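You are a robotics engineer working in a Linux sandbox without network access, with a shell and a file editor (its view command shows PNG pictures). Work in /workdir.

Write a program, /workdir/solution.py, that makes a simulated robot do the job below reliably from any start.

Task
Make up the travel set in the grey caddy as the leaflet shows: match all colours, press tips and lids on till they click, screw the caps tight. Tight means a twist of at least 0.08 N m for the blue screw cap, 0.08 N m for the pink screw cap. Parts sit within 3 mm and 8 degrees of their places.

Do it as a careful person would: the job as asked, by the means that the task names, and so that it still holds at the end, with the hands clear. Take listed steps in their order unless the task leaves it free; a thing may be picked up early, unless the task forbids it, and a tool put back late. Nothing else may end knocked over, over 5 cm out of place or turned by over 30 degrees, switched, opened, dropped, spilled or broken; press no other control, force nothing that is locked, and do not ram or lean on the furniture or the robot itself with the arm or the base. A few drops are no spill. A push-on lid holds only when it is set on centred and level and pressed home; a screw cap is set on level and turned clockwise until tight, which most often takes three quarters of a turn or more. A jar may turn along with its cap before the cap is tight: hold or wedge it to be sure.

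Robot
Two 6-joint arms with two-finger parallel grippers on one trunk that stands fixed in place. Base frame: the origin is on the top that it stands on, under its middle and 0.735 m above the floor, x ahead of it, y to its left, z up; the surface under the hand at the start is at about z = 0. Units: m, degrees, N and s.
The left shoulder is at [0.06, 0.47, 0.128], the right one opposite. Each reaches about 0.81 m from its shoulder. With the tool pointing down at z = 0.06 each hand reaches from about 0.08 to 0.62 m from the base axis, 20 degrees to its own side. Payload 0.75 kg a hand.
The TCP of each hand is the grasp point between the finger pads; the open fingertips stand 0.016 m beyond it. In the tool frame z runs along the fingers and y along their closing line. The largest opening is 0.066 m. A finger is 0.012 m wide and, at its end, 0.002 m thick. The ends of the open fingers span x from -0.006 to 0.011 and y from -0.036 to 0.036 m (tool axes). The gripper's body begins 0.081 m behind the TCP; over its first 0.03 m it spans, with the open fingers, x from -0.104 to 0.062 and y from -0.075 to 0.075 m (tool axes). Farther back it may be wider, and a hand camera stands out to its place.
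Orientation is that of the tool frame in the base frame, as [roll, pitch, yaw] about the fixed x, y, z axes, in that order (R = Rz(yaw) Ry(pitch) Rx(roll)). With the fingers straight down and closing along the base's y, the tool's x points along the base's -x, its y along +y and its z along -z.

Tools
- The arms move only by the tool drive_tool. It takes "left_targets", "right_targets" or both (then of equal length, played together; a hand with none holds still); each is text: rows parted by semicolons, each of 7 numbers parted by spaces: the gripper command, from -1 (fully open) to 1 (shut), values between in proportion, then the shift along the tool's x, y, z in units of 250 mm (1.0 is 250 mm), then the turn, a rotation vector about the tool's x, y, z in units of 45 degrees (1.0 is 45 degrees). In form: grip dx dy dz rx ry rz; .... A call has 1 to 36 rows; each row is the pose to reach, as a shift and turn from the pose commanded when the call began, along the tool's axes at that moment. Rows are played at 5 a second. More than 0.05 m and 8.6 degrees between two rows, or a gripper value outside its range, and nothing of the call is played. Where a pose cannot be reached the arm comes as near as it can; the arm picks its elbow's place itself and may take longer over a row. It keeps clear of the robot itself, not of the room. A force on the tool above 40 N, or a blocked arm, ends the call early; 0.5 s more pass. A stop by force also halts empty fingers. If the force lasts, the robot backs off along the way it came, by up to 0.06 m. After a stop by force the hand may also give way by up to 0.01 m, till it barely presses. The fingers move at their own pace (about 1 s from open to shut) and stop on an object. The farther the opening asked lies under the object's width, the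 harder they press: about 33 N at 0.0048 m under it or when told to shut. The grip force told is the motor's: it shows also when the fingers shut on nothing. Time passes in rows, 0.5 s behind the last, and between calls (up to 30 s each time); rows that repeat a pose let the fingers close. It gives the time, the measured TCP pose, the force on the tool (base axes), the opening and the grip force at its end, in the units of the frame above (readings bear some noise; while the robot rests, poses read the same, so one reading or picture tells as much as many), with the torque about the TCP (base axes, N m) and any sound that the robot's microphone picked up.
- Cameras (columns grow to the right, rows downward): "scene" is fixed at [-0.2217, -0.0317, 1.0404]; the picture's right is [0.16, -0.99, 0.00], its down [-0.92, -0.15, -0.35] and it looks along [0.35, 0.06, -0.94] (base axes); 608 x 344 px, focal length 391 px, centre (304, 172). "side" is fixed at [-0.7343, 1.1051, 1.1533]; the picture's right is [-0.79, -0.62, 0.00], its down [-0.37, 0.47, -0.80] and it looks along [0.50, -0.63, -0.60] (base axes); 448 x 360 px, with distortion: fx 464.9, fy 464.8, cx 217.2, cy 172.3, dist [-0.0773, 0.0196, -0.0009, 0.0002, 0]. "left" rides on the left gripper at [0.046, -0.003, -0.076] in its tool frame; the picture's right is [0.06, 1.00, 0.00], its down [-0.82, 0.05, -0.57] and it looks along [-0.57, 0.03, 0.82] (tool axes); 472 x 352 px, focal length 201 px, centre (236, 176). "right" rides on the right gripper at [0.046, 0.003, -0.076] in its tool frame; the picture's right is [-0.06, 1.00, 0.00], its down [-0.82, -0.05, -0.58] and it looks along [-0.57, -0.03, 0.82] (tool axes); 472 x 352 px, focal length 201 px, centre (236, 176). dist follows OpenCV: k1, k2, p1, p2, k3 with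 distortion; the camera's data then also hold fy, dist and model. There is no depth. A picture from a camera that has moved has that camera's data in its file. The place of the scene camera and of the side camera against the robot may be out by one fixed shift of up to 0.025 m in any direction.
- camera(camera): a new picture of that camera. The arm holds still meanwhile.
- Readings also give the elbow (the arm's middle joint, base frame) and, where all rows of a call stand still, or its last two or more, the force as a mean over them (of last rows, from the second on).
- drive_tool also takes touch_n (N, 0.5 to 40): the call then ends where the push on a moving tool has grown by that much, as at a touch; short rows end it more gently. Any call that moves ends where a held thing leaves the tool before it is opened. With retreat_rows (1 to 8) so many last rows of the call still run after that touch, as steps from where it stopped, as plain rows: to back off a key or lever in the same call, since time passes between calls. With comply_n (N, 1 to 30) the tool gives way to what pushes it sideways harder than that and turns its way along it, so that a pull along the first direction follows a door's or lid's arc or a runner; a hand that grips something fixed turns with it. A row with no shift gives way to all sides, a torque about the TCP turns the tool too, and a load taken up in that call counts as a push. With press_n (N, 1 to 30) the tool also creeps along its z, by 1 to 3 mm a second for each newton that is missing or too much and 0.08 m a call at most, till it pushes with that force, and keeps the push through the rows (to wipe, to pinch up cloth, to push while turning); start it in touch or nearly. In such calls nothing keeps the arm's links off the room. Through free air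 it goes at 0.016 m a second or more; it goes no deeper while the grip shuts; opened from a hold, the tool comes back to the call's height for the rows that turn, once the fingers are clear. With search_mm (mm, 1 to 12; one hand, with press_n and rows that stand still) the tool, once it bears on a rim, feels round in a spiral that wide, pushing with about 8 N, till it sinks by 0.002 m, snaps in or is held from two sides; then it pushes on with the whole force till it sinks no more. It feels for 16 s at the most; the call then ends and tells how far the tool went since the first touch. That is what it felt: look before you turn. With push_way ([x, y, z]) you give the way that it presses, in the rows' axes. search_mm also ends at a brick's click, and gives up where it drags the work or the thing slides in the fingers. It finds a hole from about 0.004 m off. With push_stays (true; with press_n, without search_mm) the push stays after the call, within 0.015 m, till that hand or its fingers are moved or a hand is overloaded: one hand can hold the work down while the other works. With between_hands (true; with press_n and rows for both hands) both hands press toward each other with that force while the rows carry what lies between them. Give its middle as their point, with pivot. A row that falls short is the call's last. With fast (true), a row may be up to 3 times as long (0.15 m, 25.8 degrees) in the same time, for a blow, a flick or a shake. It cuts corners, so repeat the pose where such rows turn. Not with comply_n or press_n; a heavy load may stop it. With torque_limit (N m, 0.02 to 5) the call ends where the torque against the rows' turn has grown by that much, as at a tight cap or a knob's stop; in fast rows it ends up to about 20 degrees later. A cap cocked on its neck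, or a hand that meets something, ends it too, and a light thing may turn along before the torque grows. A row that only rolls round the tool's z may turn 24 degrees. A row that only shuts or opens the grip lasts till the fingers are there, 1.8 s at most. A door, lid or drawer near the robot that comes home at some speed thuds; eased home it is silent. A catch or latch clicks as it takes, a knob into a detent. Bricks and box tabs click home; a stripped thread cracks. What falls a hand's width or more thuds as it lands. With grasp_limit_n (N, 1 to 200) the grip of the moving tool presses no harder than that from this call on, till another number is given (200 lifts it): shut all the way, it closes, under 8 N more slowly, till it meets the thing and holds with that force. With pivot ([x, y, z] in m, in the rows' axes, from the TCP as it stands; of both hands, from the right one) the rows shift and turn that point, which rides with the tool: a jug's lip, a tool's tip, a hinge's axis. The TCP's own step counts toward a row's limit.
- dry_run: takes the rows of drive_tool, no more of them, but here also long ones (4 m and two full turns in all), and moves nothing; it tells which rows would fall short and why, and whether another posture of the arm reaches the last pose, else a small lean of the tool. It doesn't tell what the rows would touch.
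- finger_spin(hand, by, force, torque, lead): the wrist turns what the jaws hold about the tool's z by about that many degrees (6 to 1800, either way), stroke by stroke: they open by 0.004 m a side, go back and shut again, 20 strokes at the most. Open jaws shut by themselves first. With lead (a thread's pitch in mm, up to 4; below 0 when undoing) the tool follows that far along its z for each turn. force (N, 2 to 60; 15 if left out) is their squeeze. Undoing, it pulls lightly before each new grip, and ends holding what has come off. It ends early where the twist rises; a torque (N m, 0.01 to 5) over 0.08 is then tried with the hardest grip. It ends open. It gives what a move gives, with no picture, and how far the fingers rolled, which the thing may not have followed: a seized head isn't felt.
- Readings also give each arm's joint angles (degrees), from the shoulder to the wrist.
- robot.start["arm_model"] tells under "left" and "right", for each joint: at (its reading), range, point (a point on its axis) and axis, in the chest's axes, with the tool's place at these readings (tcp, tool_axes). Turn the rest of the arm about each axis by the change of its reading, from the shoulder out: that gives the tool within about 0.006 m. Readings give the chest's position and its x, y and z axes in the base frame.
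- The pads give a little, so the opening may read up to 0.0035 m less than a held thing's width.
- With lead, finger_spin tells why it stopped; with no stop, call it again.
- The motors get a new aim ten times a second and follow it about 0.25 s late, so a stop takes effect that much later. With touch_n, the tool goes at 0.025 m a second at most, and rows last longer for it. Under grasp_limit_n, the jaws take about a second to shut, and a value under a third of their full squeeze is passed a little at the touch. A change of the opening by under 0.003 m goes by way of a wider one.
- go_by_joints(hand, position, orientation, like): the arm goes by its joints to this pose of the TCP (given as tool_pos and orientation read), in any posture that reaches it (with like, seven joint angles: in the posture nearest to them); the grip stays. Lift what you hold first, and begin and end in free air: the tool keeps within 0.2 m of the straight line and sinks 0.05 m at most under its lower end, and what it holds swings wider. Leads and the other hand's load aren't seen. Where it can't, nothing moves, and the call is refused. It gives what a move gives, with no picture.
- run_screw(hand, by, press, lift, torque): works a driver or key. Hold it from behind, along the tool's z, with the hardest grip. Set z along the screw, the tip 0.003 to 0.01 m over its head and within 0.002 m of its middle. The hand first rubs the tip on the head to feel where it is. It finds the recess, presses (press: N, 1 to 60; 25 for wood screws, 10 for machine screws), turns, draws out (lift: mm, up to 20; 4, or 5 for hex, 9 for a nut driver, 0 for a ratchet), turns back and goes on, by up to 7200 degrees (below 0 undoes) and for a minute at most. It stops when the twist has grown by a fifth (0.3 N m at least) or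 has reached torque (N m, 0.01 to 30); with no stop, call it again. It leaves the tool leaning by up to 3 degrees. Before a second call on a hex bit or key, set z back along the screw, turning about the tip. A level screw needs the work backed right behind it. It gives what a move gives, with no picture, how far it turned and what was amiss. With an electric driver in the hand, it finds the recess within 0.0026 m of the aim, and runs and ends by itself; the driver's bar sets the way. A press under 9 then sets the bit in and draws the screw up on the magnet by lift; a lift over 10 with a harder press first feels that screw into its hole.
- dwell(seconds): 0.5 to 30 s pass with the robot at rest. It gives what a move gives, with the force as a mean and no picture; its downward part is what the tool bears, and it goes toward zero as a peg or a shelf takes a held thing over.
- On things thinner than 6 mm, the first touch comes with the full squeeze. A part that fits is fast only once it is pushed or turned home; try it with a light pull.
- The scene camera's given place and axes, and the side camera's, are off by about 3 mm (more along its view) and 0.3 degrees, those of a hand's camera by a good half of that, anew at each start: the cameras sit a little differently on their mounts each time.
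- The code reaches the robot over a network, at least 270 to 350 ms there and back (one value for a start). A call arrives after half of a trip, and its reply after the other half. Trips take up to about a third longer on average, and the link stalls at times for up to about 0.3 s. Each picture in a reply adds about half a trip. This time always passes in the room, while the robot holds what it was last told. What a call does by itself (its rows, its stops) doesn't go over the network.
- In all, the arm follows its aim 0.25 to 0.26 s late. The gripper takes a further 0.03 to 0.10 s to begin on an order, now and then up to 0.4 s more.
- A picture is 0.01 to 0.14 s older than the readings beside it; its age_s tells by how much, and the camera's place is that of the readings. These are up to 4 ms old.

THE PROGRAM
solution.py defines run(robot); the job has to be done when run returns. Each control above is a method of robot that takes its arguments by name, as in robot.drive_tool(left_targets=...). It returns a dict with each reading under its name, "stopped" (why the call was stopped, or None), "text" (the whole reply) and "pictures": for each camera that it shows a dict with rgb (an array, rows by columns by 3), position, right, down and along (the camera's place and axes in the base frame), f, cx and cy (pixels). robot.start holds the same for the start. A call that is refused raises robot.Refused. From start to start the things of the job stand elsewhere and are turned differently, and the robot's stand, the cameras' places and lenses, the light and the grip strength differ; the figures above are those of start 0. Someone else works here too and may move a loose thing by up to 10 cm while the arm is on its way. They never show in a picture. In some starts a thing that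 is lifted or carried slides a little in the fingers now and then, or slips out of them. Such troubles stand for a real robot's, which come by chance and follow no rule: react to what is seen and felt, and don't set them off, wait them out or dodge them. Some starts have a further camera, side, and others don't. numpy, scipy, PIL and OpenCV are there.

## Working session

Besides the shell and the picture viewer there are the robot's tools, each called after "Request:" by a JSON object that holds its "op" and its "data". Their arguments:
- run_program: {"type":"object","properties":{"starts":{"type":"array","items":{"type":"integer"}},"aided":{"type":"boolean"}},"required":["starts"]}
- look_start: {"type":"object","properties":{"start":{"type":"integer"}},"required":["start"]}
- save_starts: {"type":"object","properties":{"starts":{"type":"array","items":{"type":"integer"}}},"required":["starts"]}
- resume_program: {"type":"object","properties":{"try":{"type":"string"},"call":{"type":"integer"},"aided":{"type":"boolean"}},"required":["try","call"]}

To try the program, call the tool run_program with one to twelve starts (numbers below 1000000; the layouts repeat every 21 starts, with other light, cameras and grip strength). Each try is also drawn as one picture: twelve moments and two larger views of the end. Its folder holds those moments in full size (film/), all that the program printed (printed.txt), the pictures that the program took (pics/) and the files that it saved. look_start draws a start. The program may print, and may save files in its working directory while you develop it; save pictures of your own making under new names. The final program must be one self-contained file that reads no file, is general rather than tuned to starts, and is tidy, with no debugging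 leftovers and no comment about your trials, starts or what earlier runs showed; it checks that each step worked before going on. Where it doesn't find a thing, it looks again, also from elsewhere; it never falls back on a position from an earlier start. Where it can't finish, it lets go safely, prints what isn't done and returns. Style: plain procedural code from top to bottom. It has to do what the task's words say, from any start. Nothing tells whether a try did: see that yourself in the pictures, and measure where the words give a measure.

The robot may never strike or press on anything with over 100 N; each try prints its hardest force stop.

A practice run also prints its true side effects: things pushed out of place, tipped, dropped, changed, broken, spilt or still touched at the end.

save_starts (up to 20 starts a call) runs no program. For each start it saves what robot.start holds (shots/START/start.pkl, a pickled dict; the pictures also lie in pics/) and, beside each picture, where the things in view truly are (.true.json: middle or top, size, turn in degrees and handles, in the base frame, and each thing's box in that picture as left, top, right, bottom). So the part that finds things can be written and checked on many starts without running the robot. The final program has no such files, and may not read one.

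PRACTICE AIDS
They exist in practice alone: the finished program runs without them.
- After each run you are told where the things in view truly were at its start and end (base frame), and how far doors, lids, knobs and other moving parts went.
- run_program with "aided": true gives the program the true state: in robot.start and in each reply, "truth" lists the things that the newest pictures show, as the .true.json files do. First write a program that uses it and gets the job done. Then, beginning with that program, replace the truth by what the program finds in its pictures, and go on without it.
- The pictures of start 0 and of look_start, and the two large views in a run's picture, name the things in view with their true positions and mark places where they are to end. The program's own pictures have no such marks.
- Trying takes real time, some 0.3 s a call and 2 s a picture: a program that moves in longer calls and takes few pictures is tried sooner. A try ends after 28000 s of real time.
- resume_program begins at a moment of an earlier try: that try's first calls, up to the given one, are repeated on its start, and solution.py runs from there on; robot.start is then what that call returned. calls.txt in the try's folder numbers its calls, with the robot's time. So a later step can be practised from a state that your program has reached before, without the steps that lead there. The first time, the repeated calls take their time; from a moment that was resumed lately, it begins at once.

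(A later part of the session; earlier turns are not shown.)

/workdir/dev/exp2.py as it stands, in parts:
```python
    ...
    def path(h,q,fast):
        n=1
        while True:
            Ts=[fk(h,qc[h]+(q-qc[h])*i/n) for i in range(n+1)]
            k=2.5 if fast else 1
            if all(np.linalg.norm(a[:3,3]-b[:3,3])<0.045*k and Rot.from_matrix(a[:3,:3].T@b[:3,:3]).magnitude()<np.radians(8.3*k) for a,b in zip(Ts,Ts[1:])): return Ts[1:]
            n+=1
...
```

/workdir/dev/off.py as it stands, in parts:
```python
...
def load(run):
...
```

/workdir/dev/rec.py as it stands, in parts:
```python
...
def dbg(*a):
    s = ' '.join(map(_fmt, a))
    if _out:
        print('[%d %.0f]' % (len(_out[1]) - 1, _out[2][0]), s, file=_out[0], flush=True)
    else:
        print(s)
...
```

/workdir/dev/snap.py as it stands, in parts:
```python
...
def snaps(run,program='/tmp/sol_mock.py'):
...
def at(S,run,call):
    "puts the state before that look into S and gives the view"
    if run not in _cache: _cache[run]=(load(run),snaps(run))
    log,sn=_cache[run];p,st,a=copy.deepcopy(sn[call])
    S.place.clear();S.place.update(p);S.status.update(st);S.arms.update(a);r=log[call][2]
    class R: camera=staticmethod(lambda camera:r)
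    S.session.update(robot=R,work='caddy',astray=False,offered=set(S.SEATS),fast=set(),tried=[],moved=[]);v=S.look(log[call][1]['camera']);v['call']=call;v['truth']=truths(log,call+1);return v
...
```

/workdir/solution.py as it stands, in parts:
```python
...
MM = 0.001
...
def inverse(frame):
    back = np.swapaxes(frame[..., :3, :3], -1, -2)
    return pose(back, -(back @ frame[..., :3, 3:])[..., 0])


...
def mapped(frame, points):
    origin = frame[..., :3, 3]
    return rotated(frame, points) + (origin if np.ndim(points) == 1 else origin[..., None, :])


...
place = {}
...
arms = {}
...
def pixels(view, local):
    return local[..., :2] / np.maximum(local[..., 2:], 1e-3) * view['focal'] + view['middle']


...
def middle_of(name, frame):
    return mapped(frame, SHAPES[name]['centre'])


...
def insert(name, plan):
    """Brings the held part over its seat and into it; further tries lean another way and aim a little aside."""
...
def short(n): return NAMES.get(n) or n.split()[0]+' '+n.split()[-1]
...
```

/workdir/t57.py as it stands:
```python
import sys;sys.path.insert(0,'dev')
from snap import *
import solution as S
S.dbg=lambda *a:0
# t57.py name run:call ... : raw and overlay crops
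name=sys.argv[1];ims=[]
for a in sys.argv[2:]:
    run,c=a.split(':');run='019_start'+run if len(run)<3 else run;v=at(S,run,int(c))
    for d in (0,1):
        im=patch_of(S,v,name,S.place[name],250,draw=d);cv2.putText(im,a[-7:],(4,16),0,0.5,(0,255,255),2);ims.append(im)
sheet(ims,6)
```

View /workdir/v/a.png

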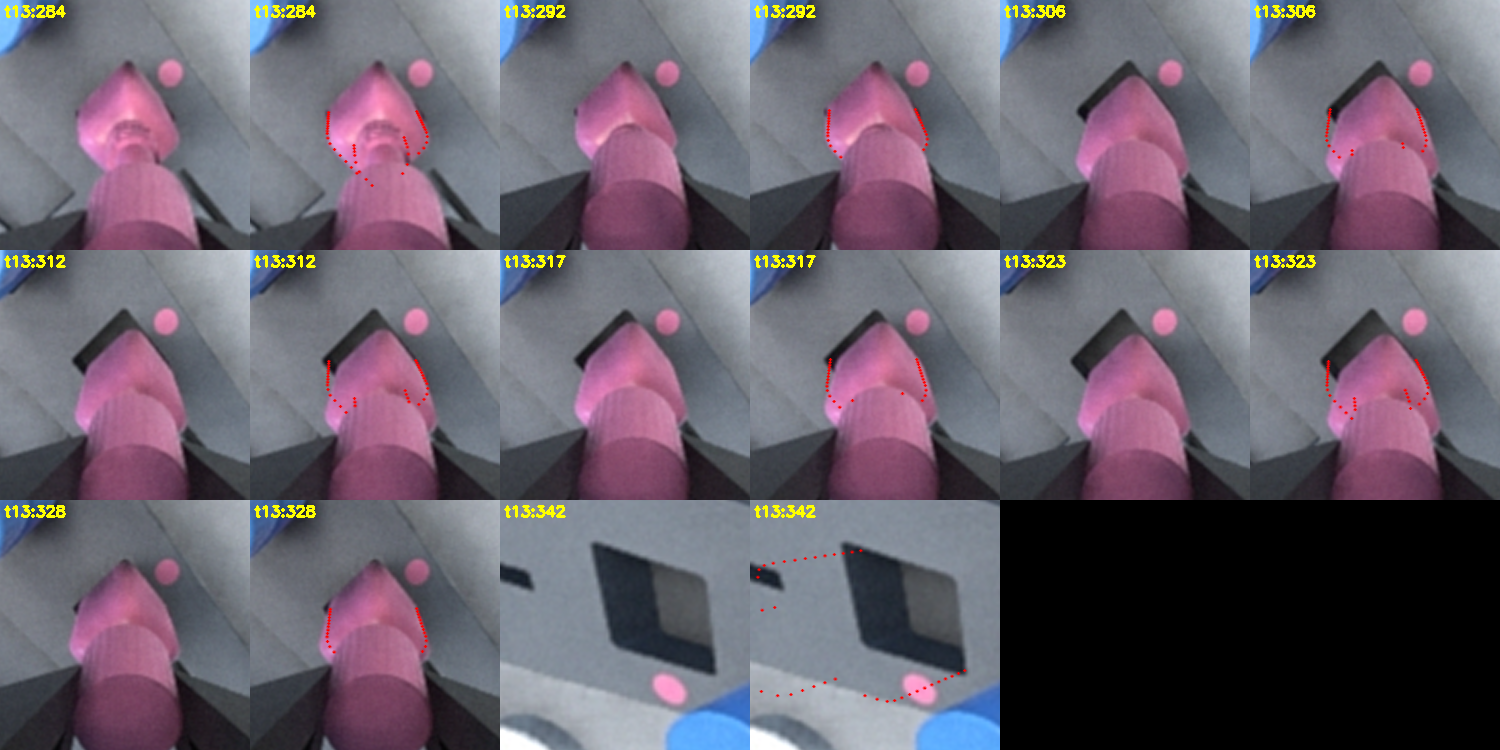

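```bash
cd /workdir && export OMP_NUM_THREADS=1 && cat t53.py | head -30; python - <<'E'
import sys;sys.path.insert(0,'dev')
from snap import *
import solution as S
from solution import *
np.set_printoptions(precision=1,suppress=True)
run='022_start13';log=load(run);sn=snaps(run)
for c in (279,281,284,292,306,312,317,323,328,342):
    v=at(S,run,c);tr={short(t['name']):t for t in log[c][2]['truth']}
    print(c,'believed cap',middle_of('pink cap',place['pink cap'])/MM,'tool',v['tool'][:3,3]/MM,[(n,np.array(tr[n]['centre'])/MM,tr[n].get('tilt'),tr[n]['foot_top_z']) for n in ('pink cap','pink bottle') if n in tr])
E
python t57.py "pink cap" 022_start13:281 022_start13:284 022_start13:292 022_start13:306 022_start13:328 022_start13:342
```

```text
import sys;sys.path.insert(0,'dev')
from snap import *
import solution as S,snap
S.dbg=lambda *a:0
# believed and true middle of the held part, in the tool frame
for run in sys.argv[1:]:
    last=None;L=looks(run);log=snap._cache[run][0]
    for i,c in enumerate(L[14:-1],14):
        sn=snap._cache[run][1][c];h=log[c][1]['camera'];n=sn[2][h]['part']
        if not n: last=None;continue
        v=at(S,run,c);now={short(t['name']):t for t in log[c][2].get('truth') or []}
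        if n not in now: continue
        t=now[n];cad=v['truth']['caddy'];d=np.r_[S.place['caddy'][:2,3]-cad['centre'][:2],0]
        p=S.mapped(S.inverse(v['tool']),np.array(t['centre'])+d)*1000
        b=S.mapped(S.arms[h]['hold'],S.SHAPES[n]['centre'])*1000
        s='%s %d %s true %s believed %s tilt %s / %.0f'%(run[4:],c,n,p.round(1),b.round(1),t.get('tilt',0),S.lean(S.place[n])/S.DEG)
        if last is None or np.abs(p-last[0]).max()>2 or np.abs(b-last[1]).max()>2: print(s if last is None else '      '+s)
        last=p,b
279 believed cap [123.9 140.3  23.7] tool [126.4 141.7  35.9] [('pink cap', array([121., 141.,  24.]), 0, [0.008, 0.039]), ('pink bottle', array([163.,   4.,  41.]), 0, [0.008, 0.074])]
281 believed cap [123.6 141.5  23.6] tool [125.9 142.2  35.9] [('pink cap', array([121., 142.,  24.]), 0, [0.008, 0.039]), ('pink bottle', array([163.,   4.,  41.]), 0, [0.008, 0.074])]
284 believed cap [165.9   5.9 130.3] tool [163.8   5.1 142.8] [('pink cap', array([162.,   7., 128.]), 5, [0.111, 0.145]), ('pink bottle', array([163.,   4.,  41.]), 0, [0.008, 0.074])]
292 believed cap [166.6   6.2  98.2] tool [164.4   5.8 113.3] [('pink cap', array([163.,   8.,  99.]), 6, [0.082, 0.116]), ('pink bottle', array([163.,   4.,  41.]), 0, [0.008, 0.074])]
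306 believed cap [167.5   5.3 102.4] tool [165.9   4.9 117.5] [('pink cap', array([164.,   7., 103.]), 6, [0.086, 0.12]), ('pink bottle', array([163.,   2.,  60.]), 6, [0.025, 0.094])]
312 believed cap [165.2   1.4 103. ] tool [163.2   0.7 118.1] [('pink cap', array([161.,   3., 104.]), 4, [0.087, 0.12]), ('pink bottle', array([162.,   0.,  60.]), 4, [0.026, 0.094])]
317 believed cap [168.9   4.3 102.7] tool [167.5   3.8 117.8] [('pink cap', array([165.,   6., 103.]), 5, [0.087, 0.12]), ('pink bottle', array([164.,   2.,  60.]), 5, [0.026, 0.094])]
323 believed cap [166.5  -0.3 102.7] tool [164.6  -1.  117.8] [('pink cap', array([163.,   1., 103.]), 4, [0.087, 0.12]), ('pink bottle', array([163.,  -2.,  60.]), 4, [0.026, 0.094])]
328 believed cap [169.8   7.1  97.1] tool [168.5   6.5 112.3] [('pink cap', array([166.,   8.,  98.]), 5, [0.082, 0.114]), ('pink bottle', array([164.,   5.,  55.]), 5, [0.02, 0.089])]
342 believed cap [124.5 140.  117.8] tool [127.2 140.6 132.8] [('pink cap', array([120., 141., 118.]), 3, [0.102, 0.134]), ('pink bottle', array([122., 141.,  74.]), 3, [0.04, 0.108])]
```

View /workdir/v/a.png

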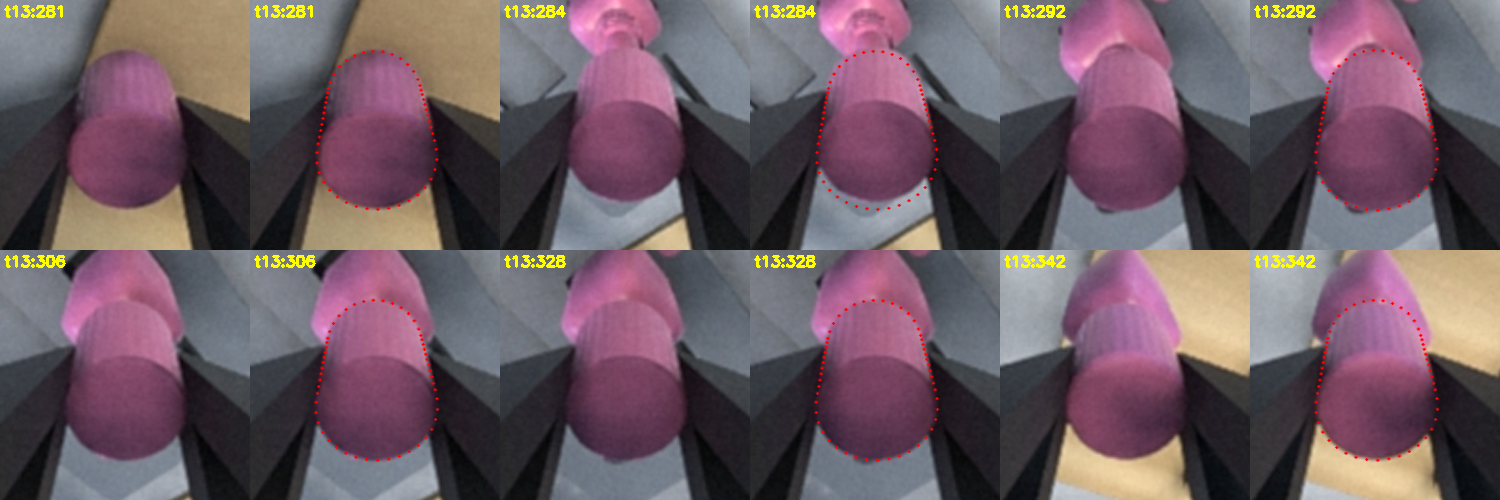

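```bash
cd /workdir && python - <<'E'
import glob,re
for f in sorted(glob.glob('runs/02[12]_*/dbg.txt')):
    cur=None;buf=[]
    for l in open(f):
        m=re.search(r'==  (.*) (\w+)$',l)
        if m: cur=m.group(1)
        if cur and 'cap' in cur:
            m=re.match(r'\[(\d+) \d+\]\s+(dip|slide|straight|sink) \[(.*)\] (.*)',l)
            if m:
                v=m.group(3).split()
                if m.group(2)=='dip': buf=[]
                buf.append('%s %s,%s,%s F%s'%(m.group(2)[:2],v[0],v[1],v[2],m.group(4)[:-1]))
                if m.group(2)=='sink': print(f[5:16],cur[:4],m.group(1),' | '.join(buf))
E
```

```text
021_start10 blue 251 di 2.5,0.0,-0.6 F4.8 | sl 0.4,-0.3,-0.5 F2.4 | st -0.4,-0.7,0.2 F4.7 | si -3.6,0.0,0.0 F11.6
021_start10 blue 261 di 2.0,0.2,-0.4 F5.8 | sl 0.6,0.1,-3.0 F0.7 | st 0.8,0.9,-6.1 F-1.4 | si -0.1,0.3,-7.7 F5.4
021_start10 pink 357 di 3.7,-2.2,-6.7 F3.8 | sl 3.1,-2.3,-6.9 F1.7 | st 0.3,-2.0,-6.9 F1.1 | si -0.1,-1.5,-7.0 F3.8
021_start2/ blue 196 di 0.8,0.2,-1.4 F2.8 | sl -1.2,0.2,-0.9 F-0.5 | st 1.1,0.9,-2.8 F0.1 | si -0.4,0.3,-8.0 F1.7
021_start2/ pink 284 di 1.3,-0.7,-4.6 F0.6 | sl -0.2,-0.3,-5.2 F0.1 | st 0.2,-0.4,-5.9 F-0.5 | si -0.5,-0.5,-7.6 F0.2
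021_start4/ pink 199 di 2.0,-0.1,-1.5 F4.3 | sl -0.5,0.5,-3.9 F-0.4 | st 1.0,-0.2,-4.9 F-1.7 | si -0.1,0.2,-8.0 F0.2
021_start4/ blue 291 di 0.2,-0.6,-0.4 F6.3 | sl -0.9,0.2,-2.9 F-0.1 | st 1.5,-0.4,-5.3 F0.1 | si -0.6,-0.2,-7.4 F3.6
021_start5/ pink 338 di 2.2,0.5,-5.3 F0.2 | sl -0.7,0.8,-3.6 F-0.7 | st -0.4,0.8,-5.3 F-1.1 | si -1.2,-0.2,-4.8 F0.4
021_start5/ blue 453 di 2.0,0.7,-0.1 F5.6 | sl -1.3,1.1,-0.6 F0.6 | st 2.1,0.8,-6.1 F0.0 | si 0.3,-0.1,-7.0 F5.0
021_start6/ blue 222 di -0.1,1.2,-2.3 F1.4 | sl -1.9,-0.6,-2.6 F-0.1 | st -0.4,-0.1,-4.1 F-0.6 | si -1.6,-0.2,-7.7 F0.9
021_start6/ pink 314 di 1.9,-1.3,-1.0 F4.2 | sl -0.3,-0.3,-1.1 F1.5 | st -0.4,-0.3,-0.5 F2.9 | si -2.3,0.1,-0.8 F13.0
021_start6/ pink 328 di 0.9,0.1,-4.1 F1.8 | sl -1.2,0.3,-4.4 F-0.6 | st -0.5,0.7,-7.2 F0.6 | si -0.6,-0.7,-8.3 F2.3
021_start7/ blue 208 di 1.8,-1.1,-1.5 F4.0 | sl -0.5,-1.1,-2.3 F0.8 | st 1.8,-2.7,-4.6 F-0.4 | si 0.6,-1.2,-9.0 F1.6
021_start7/ pink 323 di 1.5,-1.6,0.5 F9.8 | sl -0.3,-2.7,-5.2 F-0.4 | st 0.8,-3.6,-5.4 F0.9 | si -0.3,-1.7,-7.0 F4.1
022_start1/ blue 208 di 1.9,-0.4,-0.2 F3.9 | sl -0.1,-0.4,-0.0 F1.7 | st -0.7,0.1,0.5 F2.0 | si -3.1,0.5,0.4 F11.7
022_start1/ blue 219 di 2.1,0.1,-0.2 F4.9 | sl -1.7,0.8,-0.2 F0.8 | st -0.1,1.6,-4.0 F-0.5 | si -0.1,-0.1,-7.3 F5.4
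022_start1/ pink 306 di 2.5,0.4,-1.0 F3.9 | sl -0.5,1.4,-3.1 F-0.4 | st -1.5,0.8,-4.2 F-0.5 | si -1.3,0.9,-6.9 F0.9
022_start11 blue 205 di 0.4,1.7,0.6 F3.2 | sl -1.2,1.7,0.9 F1.0 | st -2.1,1.4,1.1 F2.4 | si -3.1,1.2,0.3 F12.0
022_start11 blue 215 di 0.7,-0.4,0.8 F6.7 | sl -2.3,1.7,-0.8 F0.6 | st -1.3,2.5,-3.2 F-1.0 | si -1.4,2.1,-7.2 F4.0
022_start11 pink 307 di 1.8,0.3,-0.3 F3.9 | sl -1.7,0.1,-0.5 F1.0 | st -1.7,0.3,-0.0 F2.0 | si -3.2,1.2,0.0 F10.0
022_start11 pink 319 di 1.8,0.5,-0.5 F2.6 | sl -2.7,0.8,-0.4 F-0.7 | st -2.2,1.3,-2.4 F-1.0 | si -1.6,-0.8,-4.9 F1.2
022_start12 blue 206 di 1.8,0.3,-0.8 F3.3 | sl 0.5,-0.7,-1.8 F-0.2 | st 1.0,1.5,-3.3 F-0.2 | si 0.6,0.2,-8.0 F2.9
022_start12 pink 297 di 1.8,-0.1,-5.4 F1.0 | sl 1.8,0.1,-6.6 F-0.4 | st -0.9,-0.3,-6.7 F-1.3 | si -0.6,-0.2,-7.1 F0.4
022_start13 blue 200 di 1.2,-0.7,-0.9 F3.7 | sl -1.0,-0.6,-0.8 F1.9 | st -0.6,-0.5,-0.5 F3.2 | si -1.8,-0.3,-0.5 F12.3
022_start13 blue 210 di 2.5,0.1,-0.8 F3.4 | sl -1.2,0.8,-1.7 F-1.0 | st -0.2,1.9,-3.2 F-1.2 | si -0.6,0.7,-7.9 F1.1
022_start13 pink 301 di 2.1,0.0,-1.4 F3.3 | sl -0.8,-0.1,-1.3 F0.8 | st -0.7,0.2,-0.9 F1.6 | si -3.0,0.6,-1.0 F11.0
022_start13 pink 338 di 0.9,1.3,-3.1 F2.4 | sl 0.2,1.5,-4.3 F0.5 | st -3.0,1.5,-3.5 F-2.2 | si -3.4,1.4,-4.6 F1.4
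022_start8/ blue 203 di 1.3,0.6,-0.7 F4.8 | sl -0.3,-0.4,-0.9 F0.4 | st 1.4,0.7,-3.8 F-1.0 | si 0.4,0.0,-7.7 F1.4
022_start8/ pink 290 di 2.6,0.6,-6.1 F1.2 | sl 0.2,1.0,-6.3 F-0.3 | st 0.6,1.0,-7.6 F-0.6 | si 0.1,0.7,-8.8 F3.0
022_start9/ blue 192 di 2.8,-0.8,-0.9 F3.8 | sl -0.2,-1.2,-0.8 F-0.1 | st -0.8,-0.7,-0.0 F3.5 | si -3.3,0.2,-0.2 F10.8
022_start9/ blue 201 di 2.9,-0.1,-1.3 F5.0 | sl -0.1,0.8,-2.6 F0.8 | st 1.5,1.1,-4.8 F0.1 | si 0.9,-0.4,-8.4 F2.3
022_start9/ pink 289 di 2.5,-1.4,-0.6 F3.9 | sl 1.7,-1.0,-0.4 F0.6 | st 0.3,-0.1,0.4 F2.1 | si -1.7,1.3,-0.3 F7.8
022_start9/ pink 300 di 3.5,-1.0,-0.5 F5.4 | sl -0.8,0.1,-2.2 F0.4 | st 1.4,0.0,-3.9 F-0.7 | si 0.5,-0.7,-8.1 F3.6
```

```bash
cd /workdir && cat > t76.py <<'E'
import glob,re,sys,collections
# attempts per insertion, by kind
pat=sys.argv[1];show=sys.argv[2:] 
res=collections.defaultdict(list)
for f in sorted(glob.glob('runs/%s/dbg.txt'%pat)):
    cur=None;buf=[]
    for l in open(f):
        m=re.search(r'PLAN (.*?) cost',l)
        if m: cur=m.group(1);k=cur.split()[-1]
        if '  way ' in l: res[k].append(0)
        m=re.match(r'\[(\d+) \d+\]\s+(dip|slide|straight|sink) \[(.*)\] (.*)',l)
        if m:
            v=m.group(3).split()
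            if m.group(2)=='dip': buf=[]
            buf.append('%s %s,%s,%s F%s'%(m.group(2)[:2],v[0],v[1],v[2],m.group(4)[:-1]))
            if m.group(2)=='sink':
                res[k][-1]+=1
                if k in show: print(f[5:16],cur[:5],res[k][-1],m.group(1),' | '.join(buf))
for k,v in res.items(): print(k,dict(sorted(collections.Counter(v).items())))
E
python t76.py '02[12]_*' lid mirror
```

```text
021_start10 green 1 561 di 2.4,-2.2,-2.3 F2.8 | sl -1.7,-1.6,-4.6 F0.2 | st -1.6,-1.4,-7.1 F-0.1 | si -0.6,-1.7,-6.8 F-1.0
021_start10 white 1 619 di 2.3,1.3,0.1 F3.7 | sl -2.2,2.0,-2.4 F0.5 | st -2.6,1.9,-6.0 F1.2 | si -1.6,0.7,-5.9 F1.6
021_start10 mirro 1 652 di -3.5,-0.1,4.3 F10.8 | sl 0.3,-1.0,-0.3 F1.0 | st 1.6,-0.7,-5.2 F-1.2 | si 0.4,-0.6,-7.5 F0.5
021_start2/ green 1 408 di 2.3,0.2,-4.1 F2.7 | sl -0.2,0.3,-5.3 F0.7 | st -0.1,0.6,-5.9 F0.7 | si 1.3,0.8,-5.6 F-1.2
021_start2/ white 1 437 di 3.1,-0.6,-1.6 F2.7 | sl -1.1,-0.6,-1.2 F0.4 | st -0.5,-0.2,-3.4 F-0.1 | si 0.6,-0.3,-7.1 F2.9
021_start2/ mirro 1 471 di -3.7,0.3,3.7 F10.7 | sl 0.4,-0.5,-1.6 F0.8 | st 1.3,-0.1,-3.0 F-1.3 | si 0.2,0.4,-6.5 F1.2
021_start4/ green 1 410 di 0.8,-1.1,-3.4 F2.9 | sl -1.8,-1.4,-4.6 F-0.1 | st -1.6,-1.2,-6.3 F0.4 | si -0.6,0.7,-6.2 F1.2
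021_start4/ white 1 438 di 2.7,-0.7,-1.4 F4.4 | sl -0.8,-0.3,-2.3 F0.1 | st -1.1,-0.7,-3.2 F0.9 | si -0.7,-0.8,-6.2 F1.4
021_start4/ mirro 1 473 di -3.2,-0.5,3.9 F13.6 | sl -0.1,-1.0,-1.1 F1.8 | st 1.9,-0.8,-3.7 F-0.4 | si 1.1,-1.2,-6.2 F0.5
021_start5/ green 1 589 di 1.2,0.4,-2.5 F3.1 | sl -0.9,-0.4,-3.7 F-0.1 | st -1.5,0.5,-4.3 F-0.7 | si -1.1,0.6,-6.1 F1.3
021_start5/ white 1 617 di 2.9,0.4,-2.0 F3.0 | sl -1.2,0.1,-1.7 F-0.7 | st -0.6,0.4,-3.3 F-0.5 | si -0.9,0.3,-5.6 F1.0
021_start5/ mirro 1 651 di -3.3,-0.3,4.7 F12.0 | sl -0.5,-0.9,-1.2 F1.8 | st 1.7,-1.1,-2.8 F-0.2 | si 1.2,-0.3,-5.0 F1.0
021_start6/ green 1 482 di 3.3,0.5,-1.9 F2.6 | sl -0.7,0.0,-2.3 F-1.0 | st -0.6,0.5,-4.1 F-0.9 | si -1.1,0.4,-6.0 F1.4
021_start6/ white 1 507 di 3.3,-0.6,-1.5 F3.5 | sl 1.0,0.2,-1.3 F0.4 | st 0.7,0.4,-3.2 F-0.1 | si 0.6,0.3,-5.7 F0.8
021_start6/ mirro 1 541 di -3.1,-0.4,3.8 F12.1 | sl 0.4,-1.4,-0.5 F-0.5 | st 1.9,-1.9,-4.4 F-0.1 | si 1.3,-1.2,-7.9 F1.0
021_start7/ green 1 438 di 1.3,0.0,-3.6 F2.4 | sl -1.5,-0.2,-3.9 F0.2 | st -0.6,0.8,-5.2 F0.9 | si 0.0,-0.5,-5.0 F-0.7
021_start7/ white 1 468 di 3.1,-0.5,-1.1 F4.2 | sl 0.2,-1.5,-1.8 F0.4 | st -0.0,-1.1,-2.0 F-0.2 | si 0.3,-1.0,-5.8 F1.4
021_start7/ mirro 1 503 di -3.4,-0.5,2.5 F8.5 | sl 0.7,-1.1,-1.8 F0.9 | st 2.0,-2.4,-2.0 F-0.5 | si 2.1,-2.0,-2.1 F12.3
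021_start7/ mirro 2 516 di -2.8,0.7,-4.3 F2.3 | sl 0.0,0.0,-4.5 F-1.0 | st 1.9,-0.2,-5.6 F-0.6 | si 0.6,-0.6,-5.9 F-0.7
022_start1/ green 1 428 di 1.4,-0.3,-3.9 F1.2 | sl -1.4,-0.4,-4.5 F0.9 | st -1.3,-0.4,-5.8 F0.5 | si 0.6,-0.5,-5.8 F-1.0
022_start1/ white 1 484 di 1.8,-0.3,-4.8 F3.4 | sl -1.3,-0.1,-6.0 F0.1 | st -1.2,-0.1,-7.0 F0.7 | si -0.2,0.6,-6.4 F-0.2
022_start1/ mirro 1 515 di -5.1,-0.9,3.6 F12.4 | sl -0.5,-1.2,-2.0 F0.9 | st 2.1,-1.2,-4.2 F-0.7 | si 1.6,-0.6,-6.6 F0.8
022_start11 green 1 436 di 3.5,0.6,-2.6 F3.5 | sl -0.6,-0.6,-2.8 F0.2 | st -0.4,-0.6,-3.7 F-0.9 | si 0.6,-0.9,-4.9 F0.0
022_start11 white 1 464 di 2.3,1.3,1.3 F3.9 | sl -1.7,0.3,-0.7 F0.4 | st -0.0,0.5,-1.3 F-0.5 | si 0.3,-0.9,-5.0 F1.4
022_start11 mirro 1 498 di -2.7,0.4,4.2 F13.2 | sl -0.2,-0.5,-2.3 F1.3 | st 1.4,-0.0,-3.4 F-1.2 | si 1.0,-0.0,-6.5 F1.1
022_start12 green 1 423 di 2.5,-0.1,-2.2 F3.3 | sl -1.4,-0.2,-2.3 F-0.9 | st -0.2,-0.1,-3.8 F-0.2 | si 0.7,0.2,-5.7 F1.5
022_start12 white 1 451 di 2.9,0.5,-1.8 F2.9 | sl 0.1,0.5,-0.9 F-0.1 | st 0.8,0.4,-2.1 F-0.2 | si 0.2,0.0,-5.0 F1.5
022_start12 mirro 1 504 di -2.6,-0.4,4.4 F13.6 | sl -0.4,-0.7,-1.7 F1.2 | st 2.3,-1.0,-4.0 F-0.9 | si 1.5,-0.5,-6.5 F1.4
022_start13 green 1 756 di 3.0,1.1,-1.8 F2.5 | sl -1.1,0.7,-2.5 F0.9 | st -0.3,0.1,-4.3 F-0.8 | si 1.2,0.1,-3.7 F-0.3
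022_start13 white 1 791 di 2.1,0.3,-1.6 F5.0 | sl -0.6,0.3,-4.1 F0.6 | st -0.8,0.2,-4.3 F0.4 | si -0.4,0.1,-4.5 F-1.9
022_start13 mirro 1 826 di -3.3,-0.8,-3.8 F1.7 | sl -0.1,-0.3,-4.9 F2.7 | st 2.5,-0.4,-6.9 F-0.3 | si 1.2,0.0,-6.9 F-1.9
022_start8/ green 1 401 di 2.9,0.3,-1.3 F5.6 | sl -0.2,0.2,-1.9 F0.4 | st 0.2,1.1,-3.4 F-0.8 | si -0.0,1.4,-5.7 F1.1
022_start8/ white 1 428 di 3.4,0.1,-0.9 F4.8 | sl -1.3,-1.1,-1.9 F-0.6 | st -1.1,-2.3,-2.6 F0.7 | si -0.7,-1.2,-5.4 F0.9
022_start8/ mirro 1 465 di -0.7,0.3,4.7 F12.8 | sl 1.0,0.8,3.3 F5.2 | st 0.8,0.4,-6.3 F0.1 | si 0.2,1.4,-6.7 F3.7
022_start8/ mirro 2 477 di -1.9,1.6,3.8 F8.9 | sl -0.4,1.1,2.2 F3.2 | st 2.9,-0.1,-0.7 F3.0 | si 2.5,-0.3,-1.9 F6.0
022_start8/ mirro 3 488 di -1.9,-1.3,3.6 F4.6 | sl 1.8,0.2,2.5 F0.9 | st 4.6,1.8,7.0 F5.9 | si 5.3,2.5,5.9 F11.2
022_start8/ mirro 4 499 di -2.6,1.7,0.6 F8.5 | sl 0.3,0.4,-0.6 F0.7 | st 2.3,-0.7,0.7 F5.3 | si 2.2,-0.8,-0.6 F10.2
022_start8/ mirro 5 510 di -2.4,-1.6,3.7 F5.4 | sl 0.5,-0.2,2.6 F2.0 | st 4.3,1.7,6.1 F5.8 | si 4.4,1.9,5.9 F11.4
022_start8/ mirro 1 552 di -4.0,1.3,-4.0 F0.5 | sl 0.5,-0.0,-4.4 F-0.7 | st 4.0,-0.8,-0.1 F4.6 | si 2.6,-1.1,-0.2 F2.9
022_start8/ mirro 2 563 di -4.5,-1.4,-4.2 F1.6 | sl -0.1,0.3,-4.2 F0.1 | st 3.7,0.1,0.0 F4.1 | si -0.2,0.3,-0.0 F2.9
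022_start8/ mirro 3 574 di -3.0,1.2,-3.2 F1.6 | sl 1.2,-0.6,-4.7 F-0.9 | st 4.3,-1.5,-4.6 F0.7 | si 3.7,-1.8,-4.5 F-0.4
022_start9/ green 1 415 di 2.0,-0.1,-1.9 F5.2 | sl -1.4,-0.1,-1.3 F0.1 | st -0.4,0.3,-2.7 F-0.1 | si -0.0,0.3,-4.9 F1.1
022_start9/ white 1 446 di 1.5,-0.5,-2.8 F3.5 | sl -1.1,-0.6,-3.8 F0.4 | st -0.8,-0.7,-4.9 F-0.6 | si -0.1,-0.6,-4.4 F0.1
022_start9/ mirro 1 477 di -3.6,-0.5,4.0 F9.9 | sl -0.5,0.6,-1.3 F0.1 | st 1.1,0.0,-4.8 F-0.4 | si 0.2,-0.0,-7.1 F0.7
bottle {0: 1, 1: 23, 2: 1}
tip {1: 24}
cap {0: 2, 1: 15, 2: 9}
case {1: 12, 6: 1}
lid {1: 24}
mirror {1: 10, 2: 1, 3: 1, 5: 1}
applicator {1: 12}
```

```bash
cd /workdir && export OMP_NUM_THREADS=1 && awk -F'[][ ]' '$2>=434 && $2<=590' runs/022_start8/dbg.txt | grep -v "trim" | cut -c1-150 | awk 'NR<62 || NR>88' | head -120; python t53.py 022_start8 | grep mirror
```

```text
[434 696]   caddy False 0.84 201.29 [-0.2 0.2 0.3 0.2 0.2 -0.0]
[434 696]   host case 1.00 54.00 [0.2 0.0 -0.0 -0.0 0.3 0.4]
[434 696]   in seat white lid 0.93 66.70 free 63.48 [-0.0 -0.1 -0.0 -0.1 -0.8 -0.8] [-0.5 -0.4 1.0 0.1 -0.6 0.0]
[434 696]   TRUTH white lid done in caddy [-46.8 -25.3] (0.03 0.04) yaw 92.00 tilt 0
[434 696] CHECKPOINT green lid call 434
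[434 696] ==  mirror loose
[434 696] PLAN mirror cost=0.01 hand=right slant=0.00 spin=0.00 opening=0.02 release=0.01 turn=0.00 (0 33 7 4) from [209.5 -249.0 36.4] 0.45
[436 700]   review mirror 0.97 61.51 [-0.1 -0.0 0.0]
[442 706]   loose mirror 0.92 132.76 [0.7 0.5 0.4 0.0 -0.8 -0.3] tilt 0.05
[444 708]   loose mirror 0.91 192.66 [-0.2 -0.0 -0.0 -0.0 0.3 -0.3] tilt 0.21
[446 710]   loose mirror 0.83 252.52 [0.3 -0.0 -0.0 0.0 -0.2 -0.1] tilt 0.04
[447 712]   gripped 2.90
[447 712]   hold [1.5 0.0 -2.3 -0.0 0.5 0.0]
[448 712]   held mirror 0.94 68.33 [-0.0 0.0 -0.0 -0.1 -0.0 0.4]
[451 718]   held mirror 0.68 64.32 [-0.0 0.1 -0.0 -0.0 -0.0 0.3]
[451 718]   caddy False 0.84 176.14 [0.1 -0.6 0.4 -0.0 0.1 -0.1]
[451 718]   way [-0.2 1.0 -0.0] [0.2 1.0 -0.0]
[454 721]   held mirror 0.42 40.08 [-0.0 0.2 -0.0 -0.0 0.0 0.5]
[454 721]   caddy False 0.91 160.10 [-0.1 -0.4 0.7 -0.4 0.1 0.0]
[457 725]   held mirror 0.27 25.76 [-0.0 0.4 -0.0 0.0 0.0 -0.0]
[457 725]   caddy False 0.83 138.40 [0.0 0.1 0.2 -0.4 0.3 -0.0]
[461 730]   hover [-3.7 -1.1 8.5 0.0 13.1 -0.2]
[462 732]   dip [-0.7 0.3 4.7 0.5 12.2 -0.2] 12.80
[463 734]   slide [1.0 0.8 3.3 0.3 12.7 0.0] 5.20
[464 736]   straight [0.8 0.4 -6.3 -0.5 0.1 0.3] 0.10
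[465 737]   sink [0.2 1.4 -6.7 -0.1 0.2 -0.1] 3.70
[466 739]   lower [-1.0 1.2 -7.0 0.2 0.0 -0.2] 11.60
[469 742]   held mirror 0.41 38.41 [-0.0 0.2 -0.0 -0.0 0.0 0.2]
[469 742]   caddy False 0.81 152.90 [-0.2 -0.2 0.8 -0.5 0.6 0.0]
[473 748]   hover [-4.0 2.5 7.9 0.4 13.1 0.2]
[474 749]   dip [-1.9 1.6 3.8 0.0 12.5 -0.1] 8.90
[475 751]   slide [-0.4 1.1 2.2 0.2 13.0 -0.3] 3.20
[476 753]   straight [2.9 -0.1 -0.7 0.3 -0.5 -0.4] 3.00
[477 755]   sink [2.5 -0.3 -1.9 0.2 -0.6 -0.4] 6.00
[480 758]   held mirror 0.50 46.73 [-0.0 0.3 -0.0 0.1 0.0 0.6]
[480 758]   caddy False 0.83 130.95 [-0.1 -2.6 0.2 -0.3 -0.1 0.5]
[484 763]   hover [-3.6 -2.2 8.0 -0.2 13.1 -0.2]
[485 765]   dip [-1.9 -1.3 3.6 0.1 12.4 -0.2] 4.60
[486 767]   slide [1.8 0.2 2.5 0.1 12.5 -0.0] 0.90
[487 769]   straight [4.6 1.8 7.0 0.4 -1.5 -0.2] 5.90
[488 771]   sink [5.3 2.5 5.9 0.6 -1.7 -0.2] 11.20
[491 774]   held mirror 0.55 56.89 [-0.0 0.0 -0.0 0.1 -0.0 -0.3]
[491 774]   caddy False 0.86 162.05 [-0.3 -0.0 0.6 -0.4 0.4 -0.2]
[495 779]   hover [-3.5 1.8 6.0 0.1 13.0 0.4]
[496 781]   dip [-2.6 1.7 0.6 0.0 13.0 -0.0] 8.50
[497 783]   slide [0.3 0.4 -0.6 0.1 12.8 -0.2] 0.70
[498 785]   straight [2.3 -0.7 0.7 0.1 -0.4 -0.3] 5.30
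[499 786]   sink [2.2 -0.8 -0.6 0.1 -0.5 -0.3] 10.20
[502 789]   held mirror 0.48 45.02 [-0.0 0.2 -0.0 0.1 0.0 0.6]
[502 789]   caddy False 0.78 109.66 [-0.9 -3.1 0.2 -0.3 0.5 0.4]
[506 795]   hover [-3.5 -2.2 7.2 -0.1 12.9 -0.1]
[507 796]   dip [-2.4 -1.6 3.7 0.1 12.6 -0.2] 5.40
[508 798]   slide [0.5 -0.2 2.6 0.0 12.7 0.0] 2.00
[509 800]   straight [4.3 1.7 6.1 0.7 -1.3 -0.0] 5.80
[510 802]   sink [4.4 1.9 5.9 0.8 -1.4 -0.0] 11.40
[511 803] TROUBLE mirror the mirror does not go in
[514 810]   held mirror 0.55 51.86 [-0.0 0.0 -0.0 0.0 -0.0 0.1]
[517 816]   down [1.3 8.2 13.1 1.5 -0.6 0.2] 37.50
[521 821]   review mirror 0.80 57.88 [-0.7 0.0 0.0]
[521 821] ==  mirror loose
[521 821] PLAN mirror cost=2.28 hand=right slant=0.21 spin=0.00 opening=0.02 release=0.01 turn=0.00 (0 45 7 4) from [209.4 -248.5 36.7] 0.30
[563 881]   sink [-0.2 0.3 -0.0 0.2 -0.5 -0.2] 2.90
[566 884]   held mirror 0.79 86.94 [0.0 -0.1 -0.0 0.2 -0.0 -0.6]
[566 884]   caddy False 0.87 146.03 [-0.0 -0.1 0.6 -0.5 0.1 -0.3]
[568 887]   hover [-3.6 0.2 8.1 -0.1 12.8 -0.2]
[569 888]   dip [-3.5 1.6 -0.5 0.3 12.8 -0.0] 1.10
[570 890]   dip [-3.7 1.5 -2.3 0.3 12.9 0.0] 0.80
[571 892]   dip [-3.0 1.2 -3.2 0.3 12.8 0.0] 1.60
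[572 894]   slide [1.2 -0.6 -4.7 0.2 12.5 -0.1] -0.90
[573 896]   straight [4.3 -1.5 -4.6 -0.1 -0.7 0.4] 0.70
[574 897]   sink [3.7 -1.8 -4.5 -0.2 -0.7 0.0] -0.40
[575 899]   lower [1.1 3.3 -7.5 0.8 -0.1 0.0] 0.90
[576 900]   lower [1.0 3.3 -12.0 0.8 -0.1 0.1] 1.60
[577 902]   lower [1.2 3.2 -17.5 0.6 -0.1 0.1] 2.30
[582 907]   caddy False 0.88 119.25 [0.3 -0.5 -0.2 -0.2 -0.1 0.4]
[582 907]   in seat mirror 0.98 56.11 free 56.67 [-0.3 -0.2 0.1 -0.3 0.5 -0.3] [0.1 -0.1 -0.9 0.1 0.3 -0.7]
[582 907]   TRUTH mirror done in caddy [52.1 25.4] (0.01 0.07) yaw -1.00 tilt 0
[582 907] CHECKPOINT mirror call 582
[582 907] ==  applicator loose
[582 907] PLAN applicator cost=0.01 hand=left slant=0.00 spin=0.00 opening=0.03 release=0.02 turn=3.67 (0 36 6 12) from [209.7 172.0 38.8] 0.28
[585 916]   review applicator 0.97 45.60 [0.6 0.1 -0.1]
[587 918]   loose applicator 0.67 39.88 [0.3 0.6 0.5 -0.4 0.2 -0.0] tilt 0.05
[589 920]   loose applicator 0.57 76.91 [-0.0 -0.1 -0.1 0.0 0.0 -0.0] tilt 0.04
start8 448 mirror true [ 3.8 -0.6 10.3] believed [ 3.8  0.  10.7] tilt 0 / 0
      start8 451 mirror true [ 2.4  0.7 21.3] believed [ 3.7  0.  10.7] tilt 11 / 12
      start8 491 mirror true [ 5.1  0.  20.7] believed [ 3.7  0.3 10.7] tilt 22 / 12
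      start8 502 mirror true [ 2.5  0.2 19.6] believed [ 3.8 -0.  10.7] tilt 23 / 13
      start8 514 mirror true [ 3.9  0.2 26.2] believed [ 3.7  0.2 10.7] tilt 9 / 0
start8 536 mirror true [12.  -0.3 23.8] believed [ 5.8 -0.  25.3] tilt 1 / 0
```

```bash
cd /workdir && export OMP_NUM_THREADS=1 && cat t61.py | head -20; cat > t77.py <<'E'
import sys;sys.path.insert(0,'dev')
from snap import *
import solution as S
S.dbg=lambda *a:0
ims=[]
for a in sys.argv[1:]:
    run,c=a.split(':');v=at(S,run,int(c));im=v['raw'][...,::-1].copy()
    n=S.arms[v['hand']]['part'];f=S.place[n]
    im=cv2.resize(im,None,fx=2,fy=2,interpolation=cv2.INTER_CUBIC)
    for p in ((24,0,0),(24,0,58),(-24,0,58),(-24,0,0)):
        u=S.pixels(v,S.mapped(S.inverse(v['camera'])@f,np.array(p)/1000.))*2+0.5
        cv2.line(im,(int(u[0])+22,int(u[1])),(int(u[0])+50,int(u[1])),(0,0,255),1)
    im=im[60:704,390:560].copy();cv2.putText(im,a[-7:],(4,16),0,0.5,(0,255,255),2);ims.append(im)
cv2.imwrite('v/a.png',np.hstack(ims))
E
python t77.py 022_start8:448 022_start8:451 022_start8:454 022_start8:457 022_start8:491 022_start8:514 022_start8:536 022_start8:566 022_start9:469
```

```text
import sys;sys.path.insert(0,'dev')
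from snap import *
import solution as S
from solution import *
S.dbg=lambda *a:0
# t61.py name run:call ... : whole pictures with the believed edges of name
name=sys.argv[1];ims=[]
for a in sys.argv[2:]:
    run,c=a.split(':');v=at(S,run,int(c));im=np.ascontiguousarray(v["raw"][...,::-1].copy())
    if name!='-':
        for p in edges_in_view(name,place[name],v,all_but(name))[1]: cv2.circle(im,(int(round(p[0])),int(round(p[1]))),1,(255,0,0),-1)
    cv2.putText(im,a[-10:],(4,16),0,0.5,(0,255,255),2);ims.append(im)
sheet(ims,3)
```

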